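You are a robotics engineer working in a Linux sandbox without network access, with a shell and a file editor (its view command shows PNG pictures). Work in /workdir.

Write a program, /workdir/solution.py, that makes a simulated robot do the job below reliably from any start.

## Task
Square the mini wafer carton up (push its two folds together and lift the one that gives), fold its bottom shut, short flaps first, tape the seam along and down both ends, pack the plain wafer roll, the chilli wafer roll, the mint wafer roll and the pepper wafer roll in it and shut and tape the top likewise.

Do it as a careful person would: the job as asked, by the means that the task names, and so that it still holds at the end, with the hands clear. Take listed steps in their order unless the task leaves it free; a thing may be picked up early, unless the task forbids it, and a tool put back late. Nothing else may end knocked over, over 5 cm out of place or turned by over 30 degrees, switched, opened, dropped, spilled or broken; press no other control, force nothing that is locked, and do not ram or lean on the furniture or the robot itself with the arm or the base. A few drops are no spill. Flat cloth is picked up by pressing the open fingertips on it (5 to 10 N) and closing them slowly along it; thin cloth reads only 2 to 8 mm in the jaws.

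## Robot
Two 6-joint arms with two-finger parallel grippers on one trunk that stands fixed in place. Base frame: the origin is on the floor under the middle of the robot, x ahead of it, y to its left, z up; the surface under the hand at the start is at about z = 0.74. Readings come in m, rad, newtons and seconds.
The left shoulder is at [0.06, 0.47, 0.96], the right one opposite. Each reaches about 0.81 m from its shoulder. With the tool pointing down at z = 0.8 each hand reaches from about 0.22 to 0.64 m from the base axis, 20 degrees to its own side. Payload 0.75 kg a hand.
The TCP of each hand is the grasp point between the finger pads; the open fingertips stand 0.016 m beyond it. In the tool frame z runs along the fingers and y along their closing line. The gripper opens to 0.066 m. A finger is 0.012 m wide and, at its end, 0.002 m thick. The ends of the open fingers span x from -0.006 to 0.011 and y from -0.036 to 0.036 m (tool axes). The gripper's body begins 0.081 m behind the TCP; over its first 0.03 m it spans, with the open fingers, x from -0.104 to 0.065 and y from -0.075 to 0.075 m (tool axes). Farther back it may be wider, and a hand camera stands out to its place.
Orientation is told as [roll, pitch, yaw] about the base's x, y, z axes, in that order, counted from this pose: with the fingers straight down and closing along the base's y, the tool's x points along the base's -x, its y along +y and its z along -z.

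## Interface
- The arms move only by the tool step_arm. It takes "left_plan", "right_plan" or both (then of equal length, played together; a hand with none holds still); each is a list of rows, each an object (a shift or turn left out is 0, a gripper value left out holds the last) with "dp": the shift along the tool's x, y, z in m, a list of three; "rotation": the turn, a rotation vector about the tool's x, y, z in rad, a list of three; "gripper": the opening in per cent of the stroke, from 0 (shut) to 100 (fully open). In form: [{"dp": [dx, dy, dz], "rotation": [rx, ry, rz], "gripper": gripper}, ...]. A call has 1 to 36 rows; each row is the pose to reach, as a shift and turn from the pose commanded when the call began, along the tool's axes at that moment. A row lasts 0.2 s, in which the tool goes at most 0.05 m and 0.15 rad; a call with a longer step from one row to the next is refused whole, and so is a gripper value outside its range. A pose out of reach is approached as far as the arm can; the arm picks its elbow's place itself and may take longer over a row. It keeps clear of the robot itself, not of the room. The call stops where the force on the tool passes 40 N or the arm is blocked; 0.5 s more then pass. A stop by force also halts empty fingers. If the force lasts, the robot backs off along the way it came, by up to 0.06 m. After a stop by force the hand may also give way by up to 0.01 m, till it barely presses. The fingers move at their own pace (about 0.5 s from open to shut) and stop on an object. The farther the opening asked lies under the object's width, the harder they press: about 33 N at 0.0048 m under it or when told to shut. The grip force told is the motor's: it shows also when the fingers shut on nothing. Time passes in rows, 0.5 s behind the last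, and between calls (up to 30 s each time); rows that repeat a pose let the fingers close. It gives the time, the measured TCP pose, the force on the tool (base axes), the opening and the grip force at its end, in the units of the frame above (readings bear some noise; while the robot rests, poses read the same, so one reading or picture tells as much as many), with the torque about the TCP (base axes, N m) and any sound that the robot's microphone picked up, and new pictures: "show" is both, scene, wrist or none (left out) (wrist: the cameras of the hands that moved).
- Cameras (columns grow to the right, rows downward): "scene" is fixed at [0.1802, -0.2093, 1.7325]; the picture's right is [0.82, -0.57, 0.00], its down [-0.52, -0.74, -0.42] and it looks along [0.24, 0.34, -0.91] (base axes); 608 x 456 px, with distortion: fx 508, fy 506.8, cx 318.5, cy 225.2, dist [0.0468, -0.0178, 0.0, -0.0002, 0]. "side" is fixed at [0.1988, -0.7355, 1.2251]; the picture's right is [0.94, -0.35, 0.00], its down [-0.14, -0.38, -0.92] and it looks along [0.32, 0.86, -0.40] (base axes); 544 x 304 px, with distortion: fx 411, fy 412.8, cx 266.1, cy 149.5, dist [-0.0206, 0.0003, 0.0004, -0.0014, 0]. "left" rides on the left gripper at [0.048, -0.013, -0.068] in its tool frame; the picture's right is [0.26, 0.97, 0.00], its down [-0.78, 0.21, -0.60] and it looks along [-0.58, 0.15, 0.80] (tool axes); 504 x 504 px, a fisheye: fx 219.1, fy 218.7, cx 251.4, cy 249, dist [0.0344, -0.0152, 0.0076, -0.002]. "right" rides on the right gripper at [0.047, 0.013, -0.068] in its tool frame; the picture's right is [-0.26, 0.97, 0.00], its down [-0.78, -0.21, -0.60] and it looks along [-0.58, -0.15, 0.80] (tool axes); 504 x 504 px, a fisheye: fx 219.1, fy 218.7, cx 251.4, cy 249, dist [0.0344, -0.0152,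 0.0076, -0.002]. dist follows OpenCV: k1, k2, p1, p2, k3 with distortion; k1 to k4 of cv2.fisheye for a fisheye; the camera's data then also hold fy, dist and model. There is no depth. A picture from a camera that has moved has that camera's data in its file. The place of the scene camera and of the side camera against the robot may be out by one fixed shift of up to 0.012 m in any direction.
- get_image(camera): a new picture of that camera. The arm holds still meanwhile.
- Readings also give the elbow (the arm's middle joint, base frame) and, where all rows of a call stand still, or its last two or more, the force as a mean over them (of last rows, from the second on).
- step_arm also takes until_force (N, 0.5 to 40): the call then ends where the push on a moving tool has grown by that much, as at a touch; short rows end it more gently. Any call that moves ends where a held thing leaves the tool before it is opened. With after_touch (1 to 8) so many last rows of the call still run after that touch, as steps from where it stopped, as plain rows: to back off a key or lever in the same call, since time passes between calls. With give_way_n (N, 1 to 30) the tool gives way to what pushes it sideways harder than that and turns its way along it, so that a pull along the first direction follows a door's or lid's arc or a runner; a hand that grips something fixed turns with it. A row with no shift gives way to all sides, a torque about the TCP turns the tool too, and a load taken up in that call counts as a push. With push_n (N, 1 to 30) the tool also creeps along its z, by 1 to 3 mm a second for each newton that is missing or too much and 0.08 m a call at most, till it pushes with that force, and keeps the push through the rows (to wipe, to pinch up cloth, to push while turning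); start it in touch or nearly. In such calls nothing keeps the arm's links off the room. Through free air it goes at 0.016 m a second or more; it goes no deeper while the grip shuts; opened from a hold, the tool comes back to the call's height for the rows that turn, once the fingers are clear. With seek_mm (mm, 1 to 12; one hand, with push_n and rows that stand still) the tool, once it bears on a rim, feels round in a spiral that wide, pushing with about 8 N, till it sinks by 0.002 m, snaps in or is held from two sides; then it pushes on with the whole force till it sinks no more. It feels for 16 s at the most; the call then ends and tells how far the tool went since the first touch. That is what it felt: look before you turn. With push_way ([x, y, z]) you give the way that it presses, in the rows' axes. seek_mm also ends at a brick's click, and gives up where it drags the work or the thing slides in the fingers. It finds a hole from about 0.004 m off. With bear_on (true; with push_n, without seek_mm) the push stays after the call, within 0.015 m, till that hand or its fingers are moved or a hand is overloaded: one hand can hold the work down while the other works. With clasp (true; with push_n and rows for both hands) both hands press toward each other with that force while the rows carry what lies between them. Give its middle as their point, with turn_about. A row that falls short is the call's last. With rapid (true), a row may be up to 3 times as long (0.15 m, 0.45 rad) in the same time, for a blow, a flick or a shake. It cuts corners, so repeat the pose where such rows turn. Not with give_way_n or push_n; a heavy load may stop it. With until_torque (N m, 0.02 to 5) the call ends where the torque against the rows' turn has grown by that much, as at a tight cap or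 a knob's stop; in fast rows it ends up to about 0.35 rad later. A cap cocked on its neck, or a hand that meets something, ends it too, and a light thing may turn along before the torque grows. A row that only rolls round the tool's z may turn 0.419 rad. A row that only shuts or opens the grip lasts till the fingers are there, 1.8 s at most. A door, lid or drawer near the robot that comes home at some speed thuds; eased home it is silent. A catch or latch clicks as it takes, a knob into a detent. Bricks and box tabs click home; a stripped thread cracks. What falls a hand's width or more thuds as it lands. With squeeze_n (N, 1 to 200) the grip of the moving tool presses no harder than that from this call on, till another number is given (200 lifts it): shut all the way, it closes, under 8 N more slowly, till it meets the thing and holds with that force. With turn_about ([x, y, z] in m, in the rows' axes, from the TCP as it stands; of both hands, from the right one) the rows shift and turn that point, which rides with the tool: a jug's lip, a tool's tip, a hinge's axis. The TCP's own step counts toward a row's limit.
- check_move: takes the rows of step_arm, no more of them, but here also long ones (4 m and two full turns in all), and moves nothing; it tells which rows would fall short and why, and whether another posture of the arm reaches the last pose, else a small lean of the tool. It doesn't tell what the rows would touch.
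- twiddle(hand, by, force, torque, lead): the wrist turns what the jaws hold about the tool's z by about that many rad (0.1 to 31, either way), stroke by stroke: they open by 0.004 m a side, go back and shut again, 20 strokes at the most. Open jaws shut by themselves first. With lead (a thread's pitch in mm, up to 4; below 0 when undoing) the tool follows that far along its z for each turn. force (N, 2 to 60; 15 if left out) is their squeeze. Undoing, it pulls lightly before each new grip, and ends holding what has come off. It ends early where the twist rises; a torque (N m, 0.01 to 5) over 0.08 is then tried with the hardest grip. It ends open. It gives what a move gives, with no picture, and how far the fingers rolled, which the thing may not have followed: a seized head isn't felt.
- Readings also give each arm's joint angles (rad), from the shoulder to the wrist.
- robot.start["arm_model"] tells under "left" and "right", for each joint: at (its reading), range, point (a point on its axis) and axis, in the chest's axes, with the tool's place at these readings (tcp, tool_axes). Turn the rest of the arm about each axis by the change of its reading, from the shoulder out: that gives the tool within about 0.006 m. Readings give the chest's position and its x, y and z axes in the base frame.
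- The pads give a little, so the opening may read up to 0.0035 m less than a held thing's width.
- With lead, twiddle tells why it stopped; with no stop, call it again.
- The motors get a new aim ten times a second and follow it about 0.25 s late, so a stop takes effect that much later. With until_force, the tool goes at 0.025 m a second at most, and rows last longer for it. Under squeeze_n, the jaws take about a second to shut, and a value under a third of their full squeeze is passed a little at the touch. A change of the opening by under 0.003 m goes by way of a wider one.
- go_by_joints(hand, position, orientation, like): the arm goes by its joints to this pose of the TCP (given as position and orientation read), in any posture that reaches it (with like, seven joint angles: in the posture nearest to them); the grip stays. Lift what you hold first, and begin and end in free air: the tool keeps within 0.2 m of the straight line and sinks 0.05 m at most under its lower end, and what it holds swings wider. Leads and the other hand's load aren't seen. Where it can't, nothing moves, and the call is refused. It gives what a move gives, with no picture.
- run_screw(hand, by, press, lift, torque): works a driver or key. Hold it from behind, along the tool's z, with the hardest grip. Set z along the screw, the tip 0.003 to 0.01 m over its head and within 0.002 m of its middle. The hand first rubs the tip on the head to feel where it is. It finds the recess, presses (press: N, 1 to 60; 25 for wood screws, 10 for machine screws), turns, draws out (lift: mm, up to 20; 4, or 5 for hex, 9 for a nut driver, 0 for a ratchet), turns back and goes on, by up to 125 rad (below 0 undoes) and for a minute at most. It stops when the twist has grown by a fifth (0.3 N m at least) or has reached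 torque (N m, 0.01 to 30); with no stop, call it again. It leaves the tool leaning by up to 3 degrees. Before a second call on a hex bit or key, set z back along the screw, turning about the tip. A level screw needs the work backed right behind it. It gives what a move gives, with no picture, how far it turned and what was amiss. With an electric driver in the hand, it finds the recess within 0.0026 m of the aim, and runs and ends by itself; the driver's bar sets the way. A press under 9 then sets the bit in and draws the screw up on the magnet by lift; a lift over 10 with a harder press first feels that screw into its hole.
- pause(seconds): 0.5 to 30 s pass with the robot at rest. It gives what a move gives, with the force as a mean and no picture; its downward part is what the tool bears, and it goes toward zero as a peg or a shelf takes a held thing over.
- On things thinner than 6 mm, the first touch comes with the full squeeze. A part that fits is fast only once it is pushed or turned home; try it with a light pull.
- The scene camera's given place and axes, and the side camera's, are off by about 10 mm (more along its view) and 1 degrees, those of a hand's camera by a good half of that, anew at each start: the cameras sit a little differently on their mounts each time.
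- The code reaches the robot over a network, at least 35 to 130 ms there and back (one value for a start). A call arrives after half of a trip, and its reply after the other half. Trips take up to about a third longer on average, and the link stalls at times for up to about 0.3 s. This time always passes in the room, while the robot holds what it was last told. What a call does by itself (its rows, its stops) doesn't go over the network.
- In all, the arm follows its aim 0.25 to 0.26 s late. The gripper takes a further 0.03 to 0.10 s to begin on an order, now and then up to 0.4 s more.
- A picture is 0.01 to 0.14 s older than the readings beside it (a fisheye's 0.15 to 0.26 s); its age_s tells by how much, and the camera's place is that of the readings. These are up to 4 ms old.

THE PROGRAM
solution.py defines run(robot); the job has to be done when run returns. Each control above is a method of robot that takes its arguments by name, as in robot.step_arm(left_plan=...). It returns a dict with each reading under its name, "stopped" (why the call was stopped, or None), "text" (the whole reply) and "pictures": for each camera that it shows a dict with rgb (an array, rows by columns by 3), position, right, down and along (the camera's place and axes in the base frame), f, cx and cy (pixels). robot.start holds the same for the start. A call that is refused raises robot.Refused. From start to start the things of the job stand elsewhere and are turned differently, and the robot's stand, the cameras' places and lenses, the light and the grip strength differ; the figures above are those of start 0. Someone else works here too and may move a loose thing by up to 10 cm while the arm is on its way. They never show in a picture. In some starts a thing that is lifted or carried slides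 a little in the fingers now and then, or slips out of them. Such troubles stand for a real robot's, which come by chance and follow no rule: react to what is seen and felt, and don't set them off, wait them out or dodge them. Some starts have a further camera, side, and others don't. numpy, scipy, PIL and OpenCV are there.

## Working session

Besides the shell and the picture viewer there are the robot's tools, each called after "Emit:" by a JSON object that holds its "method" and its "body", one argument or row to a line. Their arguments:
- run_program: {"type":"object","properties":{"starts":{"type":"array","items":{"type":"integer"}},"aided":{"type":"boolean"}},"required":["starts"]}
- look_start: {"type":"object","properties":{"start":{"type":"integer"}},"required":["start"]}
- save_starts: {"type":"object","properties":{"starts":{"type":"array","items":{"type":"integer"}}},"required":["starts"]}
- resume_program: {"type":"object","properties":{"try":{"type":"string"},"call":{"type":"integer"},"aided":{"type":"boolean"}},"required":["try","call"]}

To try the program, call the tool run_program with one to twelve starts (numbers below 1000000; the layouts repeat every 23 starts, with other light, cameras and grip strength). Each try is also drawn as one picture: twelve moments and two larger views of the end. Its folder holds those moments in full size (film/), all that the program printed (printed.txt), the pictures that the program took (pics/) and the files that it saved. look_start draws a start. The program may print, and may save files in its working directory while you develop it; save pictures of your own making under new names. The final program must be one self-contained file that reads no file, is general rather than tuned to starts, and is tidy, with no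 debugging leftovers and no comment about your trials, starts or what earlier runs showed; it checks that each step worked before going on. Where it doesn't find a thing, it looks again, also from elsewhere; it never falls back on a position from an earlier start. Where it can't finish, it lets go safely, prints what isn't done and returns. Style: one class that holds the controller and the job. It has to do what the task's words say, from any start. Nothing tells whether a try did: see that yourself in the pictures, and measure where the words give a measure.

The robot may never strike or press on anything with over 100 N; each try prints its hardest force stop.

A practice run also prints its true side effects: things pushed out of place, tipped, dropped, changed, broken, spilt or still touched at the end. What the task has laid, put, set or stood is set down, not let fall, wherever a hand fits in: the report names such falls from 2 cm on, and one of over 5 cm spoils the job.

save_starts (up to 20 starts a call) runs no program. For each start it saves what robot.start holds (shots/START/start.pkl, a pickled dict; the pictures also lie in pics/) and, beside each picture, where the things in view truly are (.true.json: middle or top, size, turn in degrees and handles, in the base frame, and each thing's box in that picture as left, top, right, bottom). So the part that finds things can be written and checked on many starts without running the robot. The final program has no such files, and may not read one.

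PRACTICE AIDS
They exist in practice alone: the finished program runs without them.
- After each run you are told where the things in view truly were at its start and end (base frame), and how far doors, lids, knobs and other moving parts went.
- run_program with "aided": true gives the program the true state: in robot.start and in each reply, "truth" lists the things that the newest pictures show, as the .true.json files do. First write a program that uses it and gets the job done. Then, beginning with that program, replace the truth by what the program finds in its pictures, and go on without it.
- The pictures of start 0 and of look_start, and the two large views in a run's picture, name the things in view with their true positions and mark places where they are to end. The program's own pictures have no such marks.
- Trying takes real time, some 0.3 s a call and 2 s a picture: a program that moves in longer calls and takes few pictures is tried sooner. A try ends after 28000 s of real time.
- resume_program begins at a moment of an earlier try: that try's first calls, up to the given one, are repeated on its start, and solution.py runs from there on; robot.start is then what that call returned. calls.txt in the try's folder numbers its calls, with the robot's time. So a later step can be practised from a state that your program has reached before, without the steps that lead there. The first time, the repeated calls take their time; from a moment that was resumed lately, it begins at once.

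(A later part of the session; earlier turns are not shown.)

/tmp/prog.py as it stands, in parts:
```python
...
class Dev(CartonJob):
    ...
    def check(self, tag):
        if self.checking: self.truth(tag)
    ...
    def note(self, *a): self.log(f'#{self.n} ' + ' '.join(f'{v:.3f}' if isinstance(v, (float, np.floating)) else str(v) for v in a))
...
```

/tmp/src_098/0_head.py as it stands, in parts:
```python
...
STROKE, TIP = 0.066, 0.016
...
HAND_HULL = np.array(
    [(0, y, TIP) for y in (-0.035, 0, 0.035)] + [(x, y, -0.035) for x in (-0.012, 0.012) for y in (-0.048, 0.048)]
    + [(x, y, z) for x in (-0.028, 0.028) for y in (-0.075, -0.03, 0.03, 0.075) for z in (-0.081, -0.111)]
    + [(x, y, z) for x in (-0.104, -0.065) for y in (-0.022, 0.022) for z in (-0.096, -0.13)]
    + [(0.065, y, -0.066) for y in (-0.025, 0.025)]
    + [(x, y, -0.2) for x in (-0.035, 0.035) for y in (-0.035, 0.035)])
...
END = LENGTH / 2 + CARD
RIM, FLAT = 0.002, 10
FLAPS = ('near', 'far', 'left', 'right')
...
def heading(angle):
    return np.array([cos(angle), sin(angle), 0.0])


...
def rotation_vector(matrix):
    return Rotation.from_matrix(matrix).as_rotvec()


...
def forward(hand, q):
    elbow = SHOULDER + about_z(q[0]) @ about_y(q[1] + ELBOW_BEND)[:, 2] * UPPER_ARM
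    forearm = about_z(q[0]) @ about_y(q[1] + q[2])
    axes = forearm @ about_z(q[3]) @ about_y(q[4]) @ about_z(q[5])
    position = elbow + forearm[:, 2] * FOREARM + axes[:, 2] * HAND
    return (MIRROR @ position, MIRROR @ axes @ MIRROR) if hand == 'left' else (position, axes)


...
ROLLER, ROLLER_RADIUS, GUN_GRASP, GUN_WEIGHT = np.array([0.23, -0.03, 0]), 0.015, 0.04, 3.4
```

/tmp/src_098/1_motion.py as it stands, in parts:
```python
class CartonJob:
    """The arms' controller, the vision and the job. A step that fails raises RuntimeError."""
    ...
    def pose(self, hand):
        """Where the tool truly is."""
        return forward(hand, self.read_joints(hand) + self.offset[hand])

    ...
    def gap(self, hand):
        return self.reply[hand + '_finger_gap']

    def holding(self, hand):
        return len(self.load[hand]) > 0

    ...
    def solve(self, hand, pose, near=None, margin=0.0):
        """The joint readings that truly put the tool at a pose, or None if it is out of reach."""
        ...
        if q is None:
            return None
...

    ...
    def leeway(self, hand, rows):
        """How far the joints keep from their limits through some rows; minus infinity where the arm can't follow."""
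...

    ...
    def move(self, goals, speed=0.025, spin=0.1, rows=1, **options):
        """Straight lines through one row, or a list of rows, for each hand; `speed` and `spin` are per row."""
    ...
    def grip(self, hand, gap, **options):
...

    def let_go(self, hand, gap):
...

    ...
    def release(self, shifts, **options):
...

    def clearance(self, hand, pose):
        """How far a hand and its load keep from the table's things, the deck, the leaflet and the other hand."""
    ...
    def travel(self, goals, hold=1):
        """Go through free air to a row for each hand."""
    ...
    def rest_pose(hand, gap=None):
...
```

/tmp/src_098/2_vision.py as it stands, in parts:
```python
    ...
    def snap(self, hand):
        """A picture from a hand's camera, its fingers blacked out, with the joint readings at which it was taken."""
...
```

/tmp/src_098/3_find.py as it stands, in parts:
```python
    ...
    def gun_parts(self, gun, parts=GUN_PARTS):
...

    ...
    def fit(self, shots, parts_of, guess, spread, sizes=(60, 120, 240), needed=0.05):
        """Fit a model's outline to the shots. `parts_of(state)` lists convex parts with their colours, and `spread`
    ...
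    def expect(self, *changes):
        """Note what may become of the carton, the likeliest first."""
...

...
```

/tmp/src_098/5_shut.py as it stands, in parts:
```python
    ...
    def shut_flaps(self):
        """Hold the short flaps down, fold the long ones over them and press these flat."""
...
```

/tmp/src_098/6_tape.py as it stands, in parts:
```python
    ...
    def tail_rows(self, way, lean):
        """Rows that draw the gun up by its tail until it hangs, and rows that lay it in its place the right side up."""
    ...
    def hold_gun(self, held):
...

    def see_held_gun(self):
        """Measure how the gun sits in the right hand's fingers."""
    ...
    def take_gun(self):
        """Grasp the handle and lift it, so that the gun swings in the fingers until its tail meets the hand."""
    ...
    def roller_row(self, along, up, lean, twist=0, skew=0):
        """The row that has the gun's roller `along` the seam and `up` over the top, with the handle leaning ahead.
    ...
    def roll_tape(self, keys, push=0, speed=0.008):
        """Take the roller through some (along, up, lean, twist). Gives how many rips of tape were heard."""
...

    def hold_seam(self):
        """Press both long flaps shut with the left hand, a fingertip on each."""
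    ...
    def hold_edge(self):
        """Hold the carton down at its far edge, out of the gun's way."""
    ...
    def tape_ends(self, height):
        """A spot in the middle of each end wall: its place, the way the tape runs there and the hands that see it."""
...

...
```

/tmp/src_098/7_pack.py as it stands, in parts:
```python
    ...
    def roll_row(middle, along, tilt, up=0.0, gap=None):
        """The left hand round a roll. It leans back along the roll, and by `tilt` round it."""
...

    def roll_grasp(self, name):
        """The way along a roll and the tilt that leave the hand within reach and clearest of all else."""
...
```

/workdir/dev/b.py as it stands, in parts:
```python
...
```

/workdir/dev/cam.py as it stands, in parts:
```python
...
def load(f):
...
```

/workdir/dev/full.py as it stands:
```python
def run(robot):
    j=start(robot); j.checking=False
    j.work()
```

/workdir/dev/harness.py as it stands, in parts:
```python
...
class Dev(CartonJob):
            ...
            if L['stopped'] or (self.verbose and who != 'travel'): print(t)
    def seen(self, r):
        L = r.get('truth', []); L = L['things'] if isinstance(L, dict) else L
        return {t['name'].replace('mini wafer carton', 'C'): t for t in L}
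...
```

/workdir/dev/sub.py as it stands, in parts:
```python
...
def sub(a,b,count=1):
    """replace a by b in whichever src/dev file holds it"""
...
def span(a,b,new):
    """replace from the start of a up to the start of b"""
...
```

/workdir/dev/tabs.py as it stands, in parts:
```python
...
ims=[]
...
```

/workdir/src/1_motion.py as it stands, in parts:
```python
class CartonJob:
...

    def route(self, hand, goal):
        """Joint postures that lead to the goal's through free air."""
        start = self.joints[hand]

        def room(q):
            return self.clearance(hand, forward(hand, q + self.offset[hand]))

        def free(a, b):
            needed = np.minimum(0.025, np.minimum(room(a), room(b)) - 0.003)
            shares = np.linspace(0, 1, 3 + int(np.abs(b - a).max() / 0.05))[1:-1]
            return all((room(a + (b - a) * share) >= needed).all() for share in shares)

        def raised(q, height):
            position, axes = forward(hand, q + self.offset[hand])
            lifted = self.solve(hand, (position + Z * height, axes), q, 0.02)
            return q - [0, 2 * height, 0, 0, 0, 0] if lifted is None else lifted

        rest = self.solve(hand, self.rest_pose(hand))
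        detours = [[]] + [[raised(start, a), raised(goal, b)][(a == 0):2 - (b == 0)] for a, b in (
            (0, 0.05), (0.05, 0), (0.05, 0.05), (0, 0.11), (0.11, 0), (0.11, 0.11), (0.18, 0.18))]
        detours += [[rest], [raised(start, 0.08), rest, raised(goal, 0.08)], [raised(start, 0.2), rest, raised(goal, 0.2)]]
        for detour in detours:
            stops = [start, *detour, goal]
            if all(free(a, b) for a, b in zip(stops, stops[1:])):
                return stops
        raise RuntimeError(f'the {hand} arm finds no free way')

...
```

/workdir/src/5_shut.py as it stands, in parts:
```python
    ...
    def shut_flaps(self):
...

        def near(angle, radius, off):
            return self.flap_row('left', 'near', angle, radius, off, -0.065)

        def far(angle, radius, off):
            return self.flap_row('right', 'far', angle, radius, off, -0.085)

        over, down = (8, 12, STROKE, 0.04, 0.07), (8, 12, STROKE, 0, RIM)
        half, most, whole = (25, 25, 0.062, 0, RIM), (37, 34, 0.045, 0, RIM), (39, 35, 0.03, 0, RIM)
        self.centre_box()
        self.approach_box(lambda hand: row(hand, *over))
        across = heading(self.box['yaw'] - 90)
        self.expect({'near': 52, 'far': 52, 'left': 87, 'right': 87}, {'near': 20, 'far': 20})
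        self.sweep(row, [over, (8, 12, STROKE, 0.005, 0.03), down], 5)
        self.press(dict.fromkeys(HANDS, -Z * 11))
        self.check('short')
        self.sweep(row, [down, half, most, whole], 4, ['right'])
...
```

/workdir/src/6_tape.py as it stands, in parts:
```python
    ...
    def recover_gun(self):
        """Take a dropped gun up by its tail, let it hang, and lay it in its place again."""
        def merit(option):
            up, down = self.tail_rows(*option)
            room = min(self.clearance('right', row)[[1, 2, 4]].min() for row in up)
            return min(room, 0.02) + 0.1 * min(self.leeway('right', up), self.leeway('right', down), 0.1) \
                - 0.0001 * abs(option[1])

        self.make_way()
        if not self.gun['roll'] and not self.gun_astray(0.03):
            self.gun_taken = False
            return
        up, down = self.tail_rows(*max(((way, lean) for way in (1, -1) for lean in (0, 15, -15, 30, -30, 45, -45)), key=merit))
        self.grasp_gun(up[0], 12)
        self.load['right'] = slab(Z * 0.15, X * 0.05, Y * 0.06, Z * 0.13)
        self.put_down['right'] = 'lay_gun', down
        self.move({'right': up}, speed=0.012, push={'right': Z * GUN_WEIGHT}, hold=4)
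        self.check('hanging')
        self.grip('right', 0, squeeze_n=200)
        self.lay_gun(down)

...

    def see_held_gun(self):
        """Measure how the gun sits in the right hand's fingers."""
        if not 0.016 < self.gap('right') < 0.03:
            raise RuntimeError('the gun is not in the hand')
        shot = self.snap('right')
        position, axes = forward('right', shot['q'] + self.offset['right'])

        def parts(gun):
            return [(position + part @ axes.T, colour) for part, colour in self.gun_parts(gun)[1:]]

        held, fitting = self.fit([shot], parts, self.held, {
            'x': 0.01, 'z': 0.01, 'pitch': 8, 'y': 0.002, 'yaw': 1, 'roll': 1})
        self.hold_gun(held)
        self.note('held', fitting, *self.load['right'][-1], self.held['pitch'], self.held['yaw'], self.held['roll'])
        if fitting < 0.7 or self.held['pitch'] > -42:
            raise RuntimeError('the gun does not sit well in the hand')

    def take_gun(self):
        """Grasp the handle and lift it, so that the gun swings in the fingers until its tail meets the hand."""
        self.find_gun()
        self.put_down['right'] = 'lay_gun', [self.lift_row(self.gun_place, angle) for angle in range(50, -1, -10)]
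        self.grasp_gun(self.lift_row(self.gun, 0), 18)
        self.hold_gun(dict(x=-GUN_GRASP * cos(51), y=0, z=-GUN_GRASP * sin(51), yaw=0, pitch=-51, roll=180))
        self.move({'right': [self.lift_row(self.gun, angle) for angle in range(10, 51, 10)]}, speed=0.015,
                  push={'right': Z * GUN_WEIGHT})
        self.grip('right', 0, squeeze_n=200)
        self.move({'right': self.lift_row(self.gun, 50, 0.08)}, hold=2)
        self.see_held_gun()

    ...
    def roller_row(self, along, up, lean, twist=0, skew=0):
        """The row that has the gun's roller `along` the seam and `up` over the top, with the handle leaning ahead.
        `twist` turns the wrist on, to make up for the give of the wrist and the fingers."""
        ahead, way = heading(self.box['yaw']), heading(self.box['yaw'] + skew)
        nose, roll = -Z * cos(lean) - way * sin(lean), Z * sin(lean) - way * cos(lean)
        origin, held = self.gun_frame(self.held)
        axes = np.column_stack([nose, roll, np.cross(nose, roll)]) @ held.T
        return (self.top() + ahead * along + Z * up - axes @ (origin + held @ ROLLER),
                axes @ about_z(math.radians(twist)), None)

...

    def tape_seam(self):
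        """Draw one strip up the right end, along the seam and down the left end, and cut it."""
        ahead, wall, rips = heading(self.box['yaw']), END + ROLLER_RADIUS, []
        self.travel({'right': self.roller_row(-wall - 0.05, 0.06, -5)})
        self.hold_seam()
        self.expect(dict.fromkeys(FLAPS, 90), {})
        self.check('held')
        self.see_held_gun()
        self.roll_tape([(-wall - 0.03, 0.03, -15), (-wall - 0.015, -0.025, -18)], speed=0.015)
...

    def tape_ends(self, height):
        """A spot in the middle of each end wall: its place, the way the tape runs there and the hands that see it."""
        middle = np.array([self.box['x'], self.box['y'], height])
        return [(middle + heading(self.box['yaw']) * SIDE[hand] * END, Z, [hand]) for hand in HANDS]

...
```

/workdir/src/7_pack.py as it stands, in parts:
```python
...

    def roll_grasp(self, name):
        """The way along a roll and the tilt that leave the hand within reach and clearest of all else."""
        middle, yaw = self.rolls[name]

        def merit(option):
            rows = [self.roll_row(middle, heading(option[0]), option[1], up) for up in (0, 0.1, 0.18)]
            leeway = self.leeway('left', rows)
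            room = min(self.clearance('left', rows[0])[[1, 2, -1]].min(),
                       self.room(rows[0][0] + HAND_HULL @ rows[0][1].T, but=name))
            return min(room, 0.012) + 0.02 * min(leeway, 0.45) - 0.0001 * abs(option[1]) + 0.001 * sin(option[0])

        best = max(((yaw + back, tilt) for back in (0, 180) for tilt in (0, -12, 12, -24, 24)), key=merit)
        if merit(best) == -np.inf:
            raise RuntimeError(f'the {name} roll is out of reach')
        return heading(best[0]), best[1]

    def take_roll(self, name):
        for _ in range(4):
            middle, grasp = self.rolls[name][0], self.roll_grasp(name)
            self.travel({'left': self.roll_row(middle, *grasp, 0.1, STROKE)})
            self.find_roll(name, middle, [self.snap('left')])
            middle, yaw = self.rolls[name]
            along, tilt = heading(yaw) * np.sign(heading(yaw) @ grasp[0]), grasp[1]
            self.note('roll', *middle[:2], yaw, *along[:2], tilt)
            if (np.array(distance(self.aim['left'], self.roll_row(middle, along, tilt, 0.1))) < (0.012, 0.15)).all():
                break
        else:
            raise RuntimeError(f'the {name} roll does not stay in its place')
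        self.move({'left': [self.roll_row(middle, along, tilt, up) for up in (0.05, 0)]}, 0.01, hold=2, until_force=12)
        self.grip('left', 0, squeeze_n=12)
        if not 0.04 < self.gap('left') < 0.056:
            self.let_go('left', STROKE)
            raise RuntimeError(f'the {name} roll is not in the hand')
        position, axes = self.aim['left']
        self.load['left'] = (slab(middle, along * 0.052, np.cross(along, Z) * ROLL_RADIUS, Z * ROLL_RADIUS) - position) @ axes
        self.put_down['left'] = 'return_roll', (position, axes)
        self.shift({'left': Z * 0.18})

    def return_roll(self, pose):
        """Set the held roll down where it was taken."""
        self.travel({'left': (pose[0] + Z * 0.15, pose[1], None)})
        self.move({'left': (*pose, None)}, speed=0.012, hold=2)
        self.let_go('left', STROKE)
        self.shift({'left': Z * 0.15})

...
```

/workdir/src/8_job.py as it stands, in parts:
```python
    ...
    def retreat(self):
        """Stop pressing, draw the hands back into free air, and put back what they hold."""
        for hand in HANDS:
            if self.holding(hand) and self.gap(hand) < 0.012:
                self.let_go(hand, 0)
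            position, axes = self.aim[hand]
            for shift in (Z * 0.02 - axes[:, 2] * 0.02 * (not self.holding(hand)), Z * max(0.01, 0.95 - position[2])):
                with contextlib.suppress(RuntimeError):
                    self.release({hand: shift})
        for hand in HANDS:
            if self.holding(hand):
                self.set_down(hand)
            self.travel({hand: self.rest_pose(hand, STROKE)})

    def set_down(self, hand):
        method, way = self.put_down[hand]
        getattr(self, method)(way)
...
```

```bash
cd /workdir; PYTHONPATH=dev python - <<'EOF'
from sub import *
span("    def see_held_gun(self):","    def take_gun(self):",'''    def see_held_gun(self, give=1):
        """Measure how the gun sits in the right hand's fingers, which it may pry open by about `give` degrees."""
        if not 0.016 < self.gap('right') < 0.032:
            raise RuntimeError('the gun is not in the hand')
        shot = self.snap('right')
        position, axes = forward('right', shot['q'] + self.offset['right'])

        def parts(gun):
            return [(position + part @ axes.T, colour) for part, colour in self.gun_parts(gun)[1:]]

        held, fitting = self.fit([shot], parts, self.held, {
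            'x': 0.01, 'z': 0.01, 'pitch': 8, 'y': 0.002, 'yaw': give, 'roll': give})
        self.hold_gun(held)
        self.note('held', fitting, *self.load['right'][-1], self.held['pitch'], self.held['yaw'], self.held['roll'])
        if fitting < 0.7 or self.held['pitch'] > (-42 if give == 1 else -25):
            raise RuntimeError('the gun does not sit well in the hand')

''')
sub('''        """The row that has the gun's roller `along` the seam and `up` over the top, with the handle leaning ahead.
        `twist` turns the wrist on, to make up for the give of the wrist and the fingers."""''',
'''        """The row that has the gun's roller `along` the seam and `up` over the top, with the handle leaning ahead
        and `skew` to the seam. `twist` turns the wrist on, to make up for the give of the wrist and the fingers."""''')
span("    def tape_seam(self):","    def tape_ends(self",'''    def tape_first_end(self):
        """Press the roller on the right end wall, harder until the tape rips off the roll, and roll it down and up.
        Tells whether tape was drawn on the way down."""
        push, wall, taken, laid = heading(self.box['yaw']) * 5, END + ROLLER_RADIUS, False, False
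        self.roll_tape([(-wall - 0.03, 0.03, -15), (-wall - 0.015, -0.025, -18)], speed=0.015)
        for twist in range(3, 22, 3):
            ripped = self.roll_tape([(twist / 5000 - wall, -0.025, -18, twist)], push, 0.004)
            if ripped or taken:
                laid = self.roll_tape([(twist / 5000 - wall, -0.045, -18, twist + 2)], push, 0.004)
                self.note('first', twist, ripped, laid)
                taken += 1
                if laid or taken > 2:
                    break
        if not taken:
            raise RuntimeError('the tape does not take on the first end')
        self.check('first')
        self.note('up', self.roll_tape([(twist / 5000 - wall, -0.005, -18, twist + 2)], push, 0.004))
        self.roll_tape([(-wall - 0.012, 0.03, -8), (0.008 - END, 0.028, 8)], speed=0.006)
        return laid

    def tape_along(self):
        """Roll along the seam; half way, the left hand makes way for the gun."""
        self.see_held_gun()
        rips = self.roll_tape([(0.008 - END, ROLLER_RADIUS, 8)], -Z * 6, 0.004)
        rips += self.roll_tape([(-0.015, ROLLER_RADIUS, 3)], -Z * 6)
        self.hold_edge()
        rips += self.roll_tape([(0.03, ROLLER_RADIUS, 11), (END - 0.003, ROLLER_RADIUS, 14)], -Z * 6)
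        self.note('along', rips)
        return rips > 3

    def tape_last_end(self):
        """Press the roller on the left end wall and roll it down. The gun yields in the fingers, so it is looked at
        and aimed anew for each harder press. Tells whether tape was drawn on the way down."""
        push, wall, taken = -heading(self.box['yaw']) * 5, END + ROLLER_RADIUS, False

        def press(harder, *heights):
            return self.roll_tape([(wall - 0.002 - 0.001 * harder, up, 64, -5 - harder, 3) for up in heights], push, 0.004)

        self.roll_tape([(END + 0.005, 0.027, 20), (wall + 0.008, 0.02, 55, 0, 3), (wall + 0.012, -0.012, 64, 0, 3)])
        for harder in range(7):
            ripped = press(harder, -0.024 if taken else -0.014)
            self.see_held_gun(8)
            self.check('last')
            if ripped or taken:
                laid = press(harder, -0.026, -0.046)
                self.check('down')
                self.note('last', harder, ripped, laid, self.gap('right'), self.clearance('right', self.pose('right'))[1])
                taken += 1
                if laid or taken > 2:
                    return laid
        self.note('last none')
        return False

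    def cut_tape(self):
        """Draw the gun away from the left end wall until the tape snaps."""
        wall, before = END + ROLLER_RADIUS, self.sounds.count('snap')
        self.roll_tape([(wall + 0.015, -0.042, 57), (wall + 0.05, -0.03, 45)])
        for key in ((wall + 0.07, -0.02, 38), (wall + 0.08, -0.005, 33), (wall + 0.09, 0.02, 30), (wall + 0.09, 0.05, 25)):
            self.roll_tape([key])
            if self.sounds.count('snap') > before:
                break
        self.note('rips', 'snap', self.sounds.count('snap') - before, key)
        self.roll_tape([(wall + 0.06, 0.07, 20)], speed=0.02)

    def tape_seam(self):
        """Draw one strip up the right end, along the seam and down the left end, and cut it."""
        self.travel({'right': self.roller_row(-END - 0.065, 0.06, -5)})
        self.hold_seam()
        self.expect(dict.fromkeys(FLAPS, 90), {})
        self.see_held_gun()
        laid = [self.tape_first_end(), self.tape_along()]
        unstrained = self.held
        laid.append(self.tape_last_end())
        self.strips += 1
        self.strip_laid = all(laid) or self.strips > 2
        self.hold_gun({**self.held, 'yaw': unstrained['yaw'], 'roll': unstrained['roll'], 'y': unstrained['y']})
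        self.cut_tape()
        self.release({'left': Y * 0.05 + Z * 0.08})
        self.travel({'left': self.rest_pose('left', STROKE)})
        self.roll_tape([(0.05, 0.08, 10), (-END - 0.015, 0.07, 0)], speed=0.03)

''')
sub('''    def route(self, hand, goal):''','''    def allowed(self, hand, rows):
        """Whether the arm can follow some rows without coming nearer to the robot's body than the robot lets it."""
        if self.leeway(hand, rows) < 0:
            return False
        position, axes = self.sent[hand]
        plan = [{'dp': (axes.T @ (place - position)).tolist(), 'rotation': rotation_vector(axes.T @ turned).tolist()}
                for place, turned in (forward(hand, self.solve(hand, row)) for row in rows)]
        return "robot's body" not in self.robot.check_move(**{hand + '_plan': plan})['text']

    def route(self, hand, goal):''')
span("    def roll_grasp(self, name):","    def take_roll",'''    def roll_grasp(self, name):
        """The way along a roll and the tilt that leave the hand within reach and clearest of all else."""
        middle, yaw = self.rolls[name]

        def rows(grasp):
            return [self.roll_row(middle, *grasp, up) for up in (0.18, 0.1, 0)]

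        def merit(grasp):
            low = rows(grasp)[-1]
            _, deck, leaflet, _, box = self.clearance('left', low)
            room = min(deck - 0.008, leaflet, box, self.room(low[0] + HAND_HULL @ low[1].T, but=name))
            return min(room, 0.012) + 0.02 * min(self.leeway('left', rows(grasp)), 0.45) - 0.0001 * abs(grasp[1]) \\
                + 0.001 * grasp[0][1]

        grasps = [(heading(yaw + back), tilt) for back in (0, 180) for tilt in range(-36, 37, 9)]
        for grasp in sorted(grasps, key=merit, reverse=True):
            if self.allowed('left', rows(grasp)):
                return grasp
        raise RuntimeError(f'the {name} roll is out of reach')

''')
sub('''        self.move({'left': (*pose, None)}, speed=0.012, hold=2)
        self.let_go('left', STROKE)''','''        with contextlib.suppress(RuntimeError):
            self.move({'left': (*pose, None)}, speed=0.012, hold=2, until_force=14)
        self.let_go('left', STROKE)''')
sub('''            if self.holding(hand) and self.gap(hand) < 0.012:
                self.let_go(hand, 0)
''','''            if self.holding(hand):
                with contextlib.suppress(RuntimeError):
                    self.grip(hand, 0)
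                if self.gap(hand) < 0.012:
                    self.let_go(hand, 0)
''')
sub('''        up, down = self.tail_rows(*max(((way, lean) for way in (1, -1) for lean in (0, 15, -15, 30, -30, 45, -45)), key=merit))
''','''        options = sorted(((way, lean) for way in (1, -1) for lean in range(-45, 46, 15)), key=merit, reverse=True)
        up, down = self.tail_rows(*next((option for option in options
                                         if self.allowed('right', self.tail_rows(*option)[0][::-4])), options[0]))
''')
sub("(39, 35, 0.03, 0, RIM)","(39, 35, 0.036, 0, RIM)")
sub('''    def seen(self, r):''','''    def allowed(self, hand, rows):
        n = self.leeway(hand, rows) >= 0; r = CartonJob.allowed(self, hand, rows); self.n += n
        if n and not r: self.note('not allowed', *rows[-1][0])
        return r
    def seen(self, r):''')
EOF
cat runs/104_start23/calls.txt | head -8; grep -c check_move runs/104_start23/calls.txt; python dev/b.py dev/full.py
```

```text
1 3.4 s step_arm
2 4.2 s go_by_joints
3 5.0 s go_by_joints
4 5.1 s check_move
5 5.2 s check_move
6 5.3 s check_move
7 5.3 s check_move
8 5.4 s check_move
64
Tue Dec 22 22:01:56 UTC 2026
```

```bash
cd /workdir; grep -c "def allowed" src/1_motion.py solution.py; grep -n "def tape_last_end" solution.py; tail -5 solution.py
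```

```text
src/1_motion.py:1
solution.py:2
1403:    def tape_last_end(self):
def run(robot):
    j=start(robot); j.checking=False
    j.work()

BLOB=''
```

Emit:
{"method": "run_program", "body": {
  "starts": [23,6,14,10],
  "aided": true
}}

```text
start 23: the program ran to its end; ended at 986 s after 459 calls; force stops 0; side effects: none; picture: runs/105_start23/film.png
truly, at the start (base frame, m): mini wafer carton middle [0.469, 0.064, 0.742], turned -104.0 degrees; plain wafer roll middle [0.23, 0.271, 0.765], turned -89.0 degrees; mini wafer carton inside top [0.435, 0.072, 0.816], turned -104.0 degrees; chilli wafer roll middle [0.305, 0.28, 0.765], turned -93.0 degrees; mint wafer roll middle [0.423, 0.352, 0.765], turned -86.0 degrees; pepper wafer roll middle [0.518, 0.318, 0.765], turned -118.0 degrees; mini wafer carton back bottom flap middle [0.358, -0.058, 0.751], turned to 0.0 degrees (shut 90.0, open 0.0); mini wafer carton front bottom flap middle [0.393, 0.083, 0.742], turned to 0.0 degrees (shut 90.0, open 0.0); mini wafer carton right bottom flap middle [0.35, -0.105, 0.744], turned to -0.0 degrees (shut 90.0, open 0.0); mini wafer carton back wall middle [0.433, -0.077, 0.751], turned to 178.0 degrees (shut 90.0, open 0.0); mini wafer carton left bottom flap middle [0.409, 0.128, 0.748], turned to 0.0 degrees (shut 90.0, open 0.0); mini wafer carton left wall middle [0.48, 0.11, 0.748], turned to 2.0 degrees (shut 90.0, open 0.0); mini wafer carton back top flap middle [0.508, -0.096, 0.751], turned to 0.0 degrees (shut 90.0, open 0.0); mini wafer carton front top flap middle [0.544, 0.044, 0.742], turned to 0.0 degrees (shut 90.0, open 0.0); mini wafer carton left top flap middle [0.552, 0.092, 0.748], turned to 0.0 degrees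 (shut 90.0, open 0.0); red tape gun middle [0.384, -0.326, 0.769], turned 10.0 degrees
truly, at the end (base frame, m): mini wafer carton middle [0.457, -0.035, 0.782], turned -89.0 degrees; plain wafer roll middle [0.385, 0.052, 0.772], turned 4.0 degrees; mini wafer carton inside top [0.383, -0.037, 0.748], turned -89.0 degrees; chilli wafer roll middle [0.391, -0.133, 0.772], turned -178.0 degrees; mint wafer roll middle [0.383, -0.006, 0.769], turned -177.0 degrees; pepper wafer roll middle [0.384, -0.069, 0.769], turned -176.0 degrees; red tape gun middle [0.392, -0.329, 0.769], turned 10.0 degrees; mini wafer carton right wall middle [0.385, -0.16, 0.782], turned to 88.6 degrees (shut 90.0, open 0.0); mini wafer carton right top flap middle [0.383, -0.123, 0.819], turned to 90.0 degrees (shut 90.0, open 0.0); mini wafer carton right bottom flap middle [0.383, -0.123, 0.745], turned to 89.7 degrees (shut 90.0, open 0.0); mini wafer carton left wall middle [0.38, 0.083, 0.782], turned to 88.6 degrees (shut 90.0, open 0.0); mini wafer carton back top flap middle [0.345, -0.041, 0.823], turned to 90.0 degrees (shut 90.0, open 0.0); mini wafer carton left top flap middle [0.382, 0.047, 0.819], turned to 90.0 degrees (shut 90.0, open 0.0)
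truly, parts that move: mini wafer carton back bottom flap turns from 90 (shut) to 0 (open) degrees: 0 at the start, 0 to 90.3 on the way, 90 at the end; mini wafer carton front bottom flap turns from 90 (shut) to 0 (open) degrees: 0 at the start, 0 to 90.3 on the way, 90 at the end; mini wafer carton right bottom flap turns from 90 (shut) to 0 (open) degrees: -0 at the start, -0 to 106.5 on the way, 89.7 at the end; mini wafer carton back wall turns from 90 (shut) to 0 (open) degrees: 178 at the start, 45 to 178 on the way, 91.4 at the end; mini wafer carton left bottom flap turns from 90 (shut) to 0 (open) degrees: 0 at the start, 0 to 107.1 on the way, 89.7 at the end; mini wafer carton left wall turns from 90 (shut) to 0 (open) degrees: 2 at the start, 2 to 135 on the way, 88.6 at the end; mini wafer carton back top flap turns from 90 (shut) to 0 (open) degrees: 0 at the start, -1.4 to 90.3 on the way, 90 at the end; mini wafer carton front top flap turns from 90 (shut) to 0 (open) degrees: 0 at the start, -1.1 to 90.3 on the way, 90.3 at the end
#218 take_roll |l 220,297,766 e=0,0,0 F=-2,-0,5 g=65/0  STOP stopped in row 12 (left hand): the force on the tool changed by as muc
Trouble while trying to pack the plain roll: stopped in row 12 (left hand): the force on the tool changed by as much as was asked; the commanded pose now lies on the row's line, as far along as the tool got.
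#357 take_gun |r 419,-343,907 e=0,0,0 F=0,0,0 g=0/18  STOP stopped in row 16 (right hand): the held thing left the tool; the comm
Trouble while trying to tape the top: stopped in row 16 (right hand): the held thing left the tool; the commanded pose is now the measured one.
The carton is packed and taped.

start 6: the program ran to its end; ended at 773 s after 388 calls; force stops 0; side effects: none; picture: runs/105_start6/film.png
truly, at the start (base frame, m): mini wafer carton middle [0.478, 0.049, 0.742], turned -107.0 degrees; plain wafer roll middle [0.341, 0.245, 0.765], turned -95.0 degrees; mini wafer carton inside top [0.445, 0.059, 0.816], turned -107.0 degrees; chilli wafer roll middle [0.451, 0.276, 0.765], turned -87.0 degrees; mint wafer roll middle [0.522, 0.27, 0.765], turned -89.0 degrees; pepper wafer roll middle [0.626, 0.236, 0.765], turned -108.0 degrees; mini wafer carton back bottom flap middle [0.361, -0.066, 0.751], turned to 0.0 degrees (shut 90.0, open 0.0); mini wafer carton back wall middle [0.435, -0.089, 0.751], turned to 178.0 degrees (shut 90.0, open 0.0); mini wafer carton front bottom flap middle [0.404, 0.072, 0.742], turned to 0.0 degrees (shut 90.0, open 0.0); mini wafer carton left bottom flap middle [0.422, 0.116, 0.748], turned to 0.0 degrees (shut 90.0, open 0.0); mini wafer carton back top flap middle [0.509, -0.112, 0.751], turned to 0.0 degrees (shut 90.0, open 0.0); mini wafer carton left wall middle [0.492, 0.095, 0.748], turned to 2.0 degrees (shut 90.0, open 0.0); mini wafer carton front top flap middle [0.552, 0.026, 0.742], turned to 0.0 degrees (shut 90.0, open 0.0); mini wafer carton left top flap middle [0.563, 0.073, 0.748], turned to 0.0 degrees (shut 90.0, open 0.0); red tape gun middle [0.484, -0.376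, 0.769], turned 10.0 degrees
truly, at the end (base frame, m): mini wafer carton middle [0.448, 0.018, 0.782], turned -90.0 degrees; plain wafer roll middle [0.377, 0.111, 0.772], turned -178.0 degrees; mini wafer carton inside top [0.373, 0.018, 0.748], turned -90.0 degrees; chilli wafer roll middle [0.38, -0.076, 0.772], turned -180.0 degrees; mint wafer roll middle [0.375, 0.046, 0.769], turned -177.0 degrees; pepper wafer roll middle [0.629, 0.234, 0.765], turned -110.0 degrees; mini wafer carton left top flap middle [0.374, 0.14, 0.856], turned to 0.0 degrees (shut 90.0, open 0.0); red tape gun middle [0.502, -0.395, 0.769], turned -2.0 degrees; mini wafer carton right top flap middle [0.373, -0.104, 0.856], turned to -0.0 degrees (shut 90.0, open 0.0); mini wafer carton left wall middle [0.374, 0.14, 0.782], turned to 89.4 degrees (shut 90.0, open 0.0); mini wafer carton right wall middle [0.373, -0.104, 0.782], turned to 89.4 degrees (shut 90.0, open 0.0); mini wafer carton back top flap middle [0.3, 0.017, 0.86], turned to 0.7 degrees (shut 90.0, open 0.0); mini wafer carton left bottom flap middle [0.374, 0.103, 0.745], turned to 89.7 degrees (shut 90.0, open 0.0)
truly, parts that move: mini wafer carton back bottom flap turns from 90 (shut) to 0 (open) degrees: 0 at the start, 0 to 90.3 on the way, 90 at the end; mini wafer carton back wall turns from 90 (shut) to 0 (open) degrees: 178 at the start, 45 to 178 on the way, 90.6 at the end; mini wafer carton front bottom flap turns from 90 (shut) to 0 (open) degrees: 0 at the start, 0 to 90.3 on the way, 90 at the end; mini wafer carton left bottom flap turns from 90 (shut) to 0 (open) degrees: 0 at the start, 0 to 107.1 on the way, 89.7 at the end; mini wafer carton back top flap turns from 90 (shut) to 0 (open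) degrees: 0 at the start, -1.6 to 4 on the way, 0.7 at the end; mini wafer carton left wall turns from 90 (shut) to 0 (open) degrees: 2 at the start, 2 to 135 on the way, 89.4 at the end; mini wafer carton front top flap turns from 90 (shut) to 0 (open) degrees: 0 at the start, -2.6 to 3.1 on the way, -0.5 at the end; mini wafer carton left top flap turns from 90 (shut) to 0 (open) degrees: 0 at the start, 0 to 0 on the way, 0 at the end
#284 take_roll |l 638,262,765 e=0,0,0 F=-9,3,9 g=65/0  STOP stopped in row 13 (left hand): the force on the tool changed by as muc
Trouble while trying to pack the pepper roll: stopped in row 13 (left hand): the force on the tool changed by as much as was asked; the commanded pose now lies on the row's line, as far along as the tool got.
#301 take_roll |l 638,261,760 e=0,0,0 F=-8,2,5 g=66/0  STOP stopped in row 13 (left hand): the force on the tool changed by as muc
Trouble while trying to pack the pepper roll: stopped in row 13 (left hand): the force on the tool changed by as much as was asked; the commanded pose now lies on the row's line, as far along as the tool got.
#318 take_roll |l 639,262,761 e=0,0,0 F=-8,4,7 g=65/0  STOP stopped in row 13 (left hand): the force on the tool changed by as muc
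Trouble while trying to pack the pepper roll: stopped in row 13 (left hand): the force on the tool changed by as much as was asked; the commanded pose now lies on the row's line, as far along as the tool got.
#335 take_roll |l 640,263,761 e=0,0,0 F=-8,4,7 g=66/0  STOP stopped in row 13 (left hand): the force on the tool changed by as muc
Trouble while trying to pack the pepper roll: stopped in row 13 (left hand): the force on the tool changed by as much as was asked; the commanded pose now lies on the row's line, as far along as the tool got.
#352 take_roll |l 639,261,760 e=0,0,0 F=-7,1,6 g=65/0  STOP stopped in row 13 (left hand): the force on the tool changed by as muc
Trouble while trying to pack the pepper roll: stopped in row 13 (left hand): the force on the tool changed by as much as was asked; the commanded pose now lies on the row's line, as far along as the tool got.
#369 take_roll |l 639,261,761 e=0,0,0 F=-8,3,7 g=66/0  STOP stopped in row 13 (left hand): the force on the tool changed by as muc
Trouble while trying to pack the pepper roll: stopped in row 13 (left hand): the force on the tool changed by as much as was asked; the commanded pose now lies on the row's line, as far along as the tool got.
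Not done: pack the pepper roll, fold the short top flaps, fold the long top flaps, tape the top.

start 14: the program ran to its end; ended at 867 s after 405 calls; force stops 0; side effects: none; picture: runs/105_start14/film.png
truly, at the start (base frame, m): mini wafer carton middle [0.365, 0.032, 0.742], turned -90.0 degrees; plain wafer roll middle [0.25, 0.27, 0.765], turned -88.0 degrees; mini wafer carton inside top [0.33, 0.032, 0.816], turned -90.0 degrees; chilli wafer roll middle [0.336, 0.262, 0.765], turned -93.0 degrees; mint wafer roll middle [0.422, 0.27, 0.765], turned -89.0 degrees; pepper wafer roll middle [0.508, 0.262, 0.765], turned -92.0 degrees; mini wafer carton front bottom flap middle [0.287, 0.032, 0.742], turned to 0.0 degrees (shut 90.0, open 0.0); mini wafer carton left bottom flap middle [0.291, 0.08, 0.748], turned to 0.0 degrees (shut 90.0, open 0.0); mini wafer carton left wall middle [0.365, 0.08, 0.748], turned to 2.0 degrees (shut 90.0, open 0.0); mini wafer carton back bottom flap middle [0.287, -0.112, 0.751], turned to 0.0 degrees (shut 90.0, open 0.0); mini wafer carton back wall middle [0.365, -0.112, 0.751], turned to 178.0 degrees (shut 90.0, open 0.0); mini wafer carton left top flap middle [0.439, 0.08, 0.748], turned to 0.0 degrees (shut 90.0, open 0.0); mini wafer carton front top flap middle [0.443, 0.032, 0.742], turned to 0.0 degrees (shut 90.0, open 0.0); mini wafer carton back top flap middle [0.443, -0.112, 0.751], turned to 0.0 degrees (shut 90.0, open 0.0)
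truly, at the end (base frame, m): mini wafer carton middle [0.451, -0.035, 0.782], turned -88.0 degrees; plain wafer roll middle [0.374, 0.056, 0.772], turned -176.0 degrees; mini wafer carton inside top [0.377, -0.038, 0.748], turned -88.0 degrees; chilli wafer roll middle [0.382, -0.133, 0.772], turned -178.0 degrees; mint wafer roll middle [0.377, -0.008, 0.769], turned -177.0 degrees; pepper wafer roll middle [0.377, -0.068, 0.769], turned -178.0 degrees; red tape gun middle [0.399, -0.384, 0.769], turned 2.0 degrees; mini wafer carton right wall middle [0.381, -0.16, 0.782], turned to 89.8 degrees (shut 90.0, open 0.0); mini wafer carton right top flap middle [0.38, -0.123, 0.819], turned to 89.9 degrees (shut 90.0, open 0.0); mini wafer carton left wall middle [0.372, 0.084, 0.782], turned to 89.8 degrees (shut 90.0, open 0.0); mini wafer carton back top flap middle [0.339, -0.04, 0.823], turned to 90.0 degrees (shut 90.0, open 0.0); mini wafer carton left top flap middle [0.374, 0.047, 0.819], turned to 89.9 degrees (shut 90.0, open 0.0)
truly, parts that move: mini wafer carton front bottom flap turns from 90 (shut) to 0 (open) degrees: 0 at the start, 0 to 90.3 on the way, 90 at the end; mini wafer carton left bottom flap turns from 90 (shut) to 0 (open) degrees: 0 at the start, 0 to 106.7 on the way, 89.7 at the end; mini wafer carton left wall turns from 90 (shut) to 0 (open) degrees: 2 at the start, 2 to 135 on the way, 89.8 at the end; mini wafer carton back bottom flap turns from 90 (shut) to 0 (open) degrees: 0 at the start, 0 to 90.3 on the way, 90 at the end; mini wafer carton back wall turns from 90 (shut) to 0 (open) degrees: 178 at the start, 45 to 178 on the way, 90.2 at the end; mini wafer carton left top flap turns from 90 (shut) to 0 (open) degrees: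 0 at the start, 0 to 106.7 on the way, 89.9 at the end; mini wafer carton front top flap turns from 90 (shut) to 0 (open) degrees: 0 at the start, -1.6 to 90.3 on the way, 90.3 at the end; mini wafer carton back top flap turns from 90 (shut) to 0 (open) degrees: 0 at the start, -2.5 to 90.3 on the way, 90 at the end
The carton is packed and taped.

start 10: the program ran to its end; ended at 855 s after 392 calls; force stops 0; side effects: none; picture: runs/105_start10/film.png
truly, at the start (base frame, m): mini wafer carton middle [0.365, 0.032, 0.742], turned -90.0 degrees; plain wafer roll middle [0.25, 0.27, 0.765], turned -88.0 degrees; mini wafer carton inside top [0.33, 0.032, 0.816], turned -90.0 degrees; chilli wafer roll middle [0.336, 0.262, 0.765], turned -93.0 degrees; mint wafer roll middle [0.422, 0.27, 0.765], turned -89.0 degrees; pepper wafer roll middle [0.508, 0.262, 0.765], turned -92.0 degrees; mini wafer carton front bottom flap middle [0.287, 0.032, 0.742], turned to 0.0 degrees (shut 90.0, open 0.0); mini wafer carton left bottom flap middle [0.291, 0.08, 0.748], turned to 0.0 degrees (shut 90.0, open 0.0); mini wafer carton back bottom flap middle [0.287, -0.112, 0.751], turned to 0.0 degrees (shut 90.0, open 0.0); mini wafer carton left wall middle [0.365, 0.08, 0.748], turned to 2.0 degrees (shut 90.0, open 0.0); mini wafer carton back wall middle [0.365, -0.112, 0.751], turned to 178.0 degrees (shut 90.0, open 0.0); mini wafer carton right bottom flap middle [0.291, -0.16, 0.744], turned to -0.0 degrees (shut 90.0, open 0.0); mini wafer carton front top flap middle [0.443, 0.032, 0.742], turned to 0.0 degrees (shut 90.0, open 0.0); mini wafer carton left top flap middle [0.439, 0.08, 0.748], turned to 0.0 degrees (shut 90.0, open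 0.0); mini wafer carton right wall middle [0.365, -0.16, 0.744], turned to 2.0 degrees (shut 90.0, open 0.0); mini wafer carton back top flap middle [0.443, -0.112, 0.751], turned to 0.0 degrees (shut 90.0, open 0.0)
truly, at the end (base frame, m): mini wafer carton middle [0.449, -0.038, 0.782], turned -88.0 degrees; plain wafer roll middle [0.372, 0.052, 0.772], turned -177.0 degrees; mini wafer carton inside top [0.374, -0.04, 0.748], turned -88.0 degrees; chilli wafer roll middle [0.381, -0.134, 0.772], turned -178.0 degrees; mint wafer roll middle [0.373, -0.004, 0.769], turned -178.0 degrees; pepper wafer roll middle [0.375, -0.068, 0.769], turned -176.0 degrees; red tape gun middle [0.403, -0.408, 0.769], turned -2.0 degrees; mini wafer carton right wall middle [0.378, -0.162, 0.782], turned to 89.8 degrees (shut 90.0, open 0.0); mini wafer carton right top flap middle [0.377, -0.125, 0.819], turned to 89.9 degrees (shut 90.0, open 0.0); mini wafer carton right bottom flap middle [0.377, -0.125, 0.745], turned to 89.7 degrees (shut 90.0, open 0.0); mini wafer carton left wall middle [0.37, 0.081, 0.782], turned to 89.8 degrees (shut 90.0, open 0.0); mini wafer carton back top flap middle [0.337, -0.042, 0.823], turned to 90.0 degrees (shut 90.0, open 0.0); mini wafer carton left top flap middle [0.372, 0.044, 0.819], turned to 89.9 degrees (shut 90.0, open 0.0)
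truly, parts that move: mini wafer carton front bottom flap turns from 90 (shut) to 0 (open) degrees: 0 at the start, 0 to 90.3 on the way, 90 at the end; mini wafer carton left bottom flap turns from 90 (shut) to 0 (open) degrees: 0 at the start, 0 to 106.9 on the way, 89.7 at the end; mini wafer carton back bottom flap turns from 90 (shut) to 0 (open) degrees: 0 at the start, 0 to 90.3 on the way, 90 at the end; mini wafer carton left wall turns from 90 (shut) to 0 (open) degrees: 2 at the start, 2 to 135 on the way, 89.8 at the end; mini wafer carton back wall turns from 90 (shut) to 0 (open) degrees: 178 at the start, 45 to 178 on the way, 90.2 at the end; mini wafer carton right bottom flap turns from 90 (shut) to 0 (open) degrees: -0 at the start, -0 to 106.3 on the way, 89.7 at the end; mini wafer carton front top flap turns from 90 (shut) to 0 (open) degrees: 0 at the start, -1.3 to 90.3 on the way, 90.3 at the end; mini wafer carton left top flap turns from 90 (shut) to 0 (open) degrees: 0 at the start, 0 to 106.7 on the way, 89.9 at the end
The carton is packed and taped.
```

```bash
cd /workdir; for r in runs/105_*; do echo $r; grep -E "first|up |along|last|bare|rips|not allowed" $r/notes.txt | grep -v "==" | cut -c1-60 | tr '\n' ';'; echo; grep -c "shut_flaps.*STOP" $r/moves.txt; done; grep -E " roll " runs/105_start6/notes.txt | grep -v box | tail -8; grep -E "take_roll" runs/105_start6/moves.txt | cut -c1-110 | head -12;  grep -E "take_roll" runs/105_start23/moves.txt | cut -c1-110 | head -8; grep -E " roll " runs/105_start23/notes.txt | grep -v box | head -4
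```

```text
runs/105_start10
#143 first 3 1 1;#144 up 1;#153 along 6;#157 last 0 1 1 0.022 0.065;#159 rips snap 1 (0.2086, -0.02, 38);#182 bare [[]];#185 bare [[], [[-2.0, 124.0, -132.0], [2.0, -124.0, -132.0];#201 bare [[[-1.0, 124.0, -25.0], [1.0, -124.0, -25.0]], []];#344 first 3 1 2;#345 up 3;#354 along 6;#358 last 0 1 0 0.022 0.008;#361 last 1 0 2 0.023 0.004;#363 rips snap 1 (0.2086, -0.02, 38);#386 bare [[]];
0
runs/105_start14
#143 first 3 1 0;#145 first 6 0 0;#147 first 9 0 1;#148 up 2;#157 along 5;#165 last 2 1 1 0.026 0.066;#167 rips snap 1 (0.2086, -0.02, 38);#190 bare [[]];#193 bare [[], [[-3.0, 124.0, -132.0], [3.0, -124.0, -132.0];#209 bare [[[-1.0, 124.0, -25.0], [1.0, -124.0, -25.0]], []];#354 first 9 1 2;#355 up 2;#364 along 6;#374 last 3 1 1 0.028 0.014;#376 rips snap 1 (0.2086, -0.02, 38);#399 bare [[]];
0
runs/105_start23
#143 first 3 1 0;#145 first 6 0 0;#147 first 9 0 1;#148 up 1;#157 along 6;#161 last 0 1 1 0.024 0.066;#163 rips snap 1 (0.2086, -0.02, 38);#187 bare [[]];#190 bare [[], [[-6.0, 123.0, -132.0], [6.0, -123.0, -132.0];#206 bare [[[-1.0, 124.0, -25.0], [1.0, -124.0, -25.0]], []];#212 not allowed 0.220 0.293 0.773;#213 not allowed 0.220 0.249 0.773;#214 not allowed 0.219 0.293 0.773;#232 not allowed 0.223 0.293 0.773;#409 first 9 1 2;#410 up 3;#419 along 6;#427 last 2 1 3 0.025 0.008;#429 rips snap 1 (0.2086, -0.02, 38);#453 bare [[]];
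0
runs/105_start6
#146 first 12 1 1;#147 up 1;#156 along 6;#170 last 5 1 1 0.028 0.070;#172 rips snap 1 (0.2086, -0.02, 38);#195 bare [[]];#198 bare [[], [[-3.0, 124.0, -132.0], [3.0, -124.0, -132.0];#214 bare [[[1.0, 124.0, -25.0], [-1.0, -124.0, -25.0]], []];
0
== pack the mint roll #271 t=583
#283 roll 0.625 0.237 71.996 0.309 0.951 -36
#300 roll 0.627 0.236 69.624 0.348 0.937 -27
#317 roll 0.627 0.236 68.875 0.360 0.933 -27
#334 roll 0.627 0.236 69.305 0.353 0.935 -27
#351 roll 0.627 0.236 68.875 0.360 0.933 -27
#368 roll 0.627 0.236 69.305 0.353 0.935 -27
== pack the pepper roll #382 t=763
#223 take_roll |l 341,272,758 e=-0,-0,0 F=1,-1,1 g=66/0 
#224 take_roll |l 341,272,757 e=-1,-0,-1 F=-0,0,1 g=48/10 
#225 take_roll |l 341,270,938 e=-1,-2,0 F=0,0,-2 g=48/11 
#241 take_roll |l 447,304,757 e=-1,0,-1 F=-0,-0,2 g=66/0 
#242 take_roll |l 446,305,756 e=-1,0,-2 F=-0,-0,3 g=48/12 
#243 take_roll |l 447,303,938 e=-1,-1,0 F=0,1,-3 g=48/11 
#259 take_roll |l 522,300,757 e=0,1,-1 F=1,-0,1 g=66/0 
#260 take_roll |l 521,300,756 e=-0,1,-2 F=0,-0,2 g=48/10 
#261 take_roll |l 521,299,938 e=0,0,-0 F=0,1,-3 g=48/11 
#284 take_roll |l 638,262,765 e=0,0,0 F=-9,3,9 g=65/0  STOP stopped in row 13 (left hand): the force on the to
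#301 take_roll |l 638,261,760 e=0,0,0 F=-8,2,5 g=66/0  STOP stopped in row 13 (left hand): the force on the to
#318 take_roll |l 639,262,761 e=0,0,0 F=-8,4,7 g=65/0  STOP stopped in row 13 (left hand): the force on the to
#218 take_roll |l 220,297,766 e=0,0,0 F=-2,-0,5 g=65/0  STOP stopped in row 12 (left hand): the force on the t
#236 take_roll |l 223,244,758 e=1,0,-0 F=1,-0,2 g=66/0 
#237 take_roll |l 224,245,758 e=1,1,-0 F=-0,-0,2 g=48/10 
#238 take_roll |l 224,245,938 e=2,1,0 F=0,-0,-2 g=48/12 
#254 take_roll |l 300,307,759 e=-0,-1,1 F=0,0,2 g=66/0 
#255 take_roll |l 299,307,758 e=-1,-1,0 F=0,-0,3 g=48/11 
#256 take_roll |l 301,306,941 e=1,-1,3 F=0,-1,-3 g=48/11 
#272 take_roll |l 412,382,756 e=-2,2,-2 F=-1,-0,2 g=66/0 
#217 roll 0.222 0.271 91.273 -0.022 1.000 18
#235 roll 0.223 0.271 90.000 -0.000 -1.000 -9
== pack the plain roll #248 t=531
#253 roll 0.299 0.280 88.210 0.031 1.000 0
```

```bash
cd /workdir; grep -E "press|tape_last|cut_tape" runs/105_start10/moves.txt | tail -9 | cut -c1-130; grep -E "press|tape_last|cut_tape" runs/105_start6/moves.txt | head -11 | cut -c1-130; grep held runs/105_start6/notes.txt | head -10;  python dev/tabs.py 105_start10 105_start14 105_start23 105_start6
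```

```text
#160 cut_tape |r 206,68,1150 e=-1,3,-4 F=-0,0,-7 g=22/33 
#355 tape_last_end |r 150,106,919 e=-1,0,-2 F=1,-8,-3 g=22/32 
#356 tape_last_end |r 161,95,916 e=-1,-2,-3 F=-5,11,-6 g=22/33 heard: rip
#358 tape_last_end |r 161,96,888 e=0,-2,-1 F=-3,0,-1 g=22/33 
#359 tape_last_end |r 161,95,906 e=-1,-1,-6 F=-4,7,-6 g=22/33 
#361 tape_last_end |r 160,97,889 e=-2,-0,1 F=-4,1,-1 g=23/33 heard: rip, snap, rip
#362 cut_tape |r 158,110,944 e=-2,1,-5 F=-2,7,-5 g=22/34 
#363 cut_tape |r 159,110,965 e=-0,1,-6 F=-2,7,-5 g=22/33 heard: snap
#364 cut_tape |r 210,69,1078 e=-1,1,-4 F=-0,2,-6 g=22/32 
#157 tape_last_end |r 143,103,992 e=-1,1,-2 F=1,-6,-5 g=22/20 
#158 tape_last_end |r 161,90,987 e=6,-4,-5 F=-3,8,-5 g=22/20 
#160 tape_last_end |r 157,91,988 e=3,-3,-6 F=-4,9,-6 g=23/20 
#162 tape_last_end |r 155,92,988 e=0,-2,-5 F=-6,8,-6 g=25/20 
#164 tape_last_end |r 155,93,989 e=-2,-2,-6 F=-6,9,-5 g=26/20 
#166 tape_last_end |r 153,94,990 e=-4,-1,-5 F=-7,10,-6 g=28/20 
#168 tape_last_end |r 156,92,992 e=-3,-2,-6 F=-8,9,-6 g=28/20 heard: rip
#170 tape_last_end |r 157,93,966 e=-1,-2,-0 F=-7,5,-2 g=28/20 heard: rip
#171 cut_tape |r 153,107,1021 e=-0,-0,-4 F=-0,1,-5 g=23/20 heard: rip, snap
#172 cut_tape |r 153,107,1044 e=-0,-0,-3 F=-1,1,-6 g=23/19 
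#173 cut_tape |r 207,69,1156 e=-0,2,-3 F=-2,3,-4 g=23/20 
#133 held 0.942 0.141 0.030 0.138 -48.235 0.005 179.332
#140 held 0.933 0.141 0.030 0.138 -48.248 0.460 178.970
#149 held 0.887 0.148 0.028 0.136 -47.227 -0.146 176.513
#159 held 0.888 0.151 0.044 0.133 -45.292 5.754 175.851
#161 held 0.869 0.153 0.055 0.125 -42.101 9.322 178.910
#163 held 0.838 0.154 0.065 0.119 -39.892 12.078 180.910
#165 held 0.855 0.153 0.073 0.117 -39.019 14.500 183.523
#167 held 0.882 0.155 0.077 0.114 -37.538 14.168 185.805
#169 held 0.891 0.156 0.076 0.114 -37.201 13.711 186.272
```

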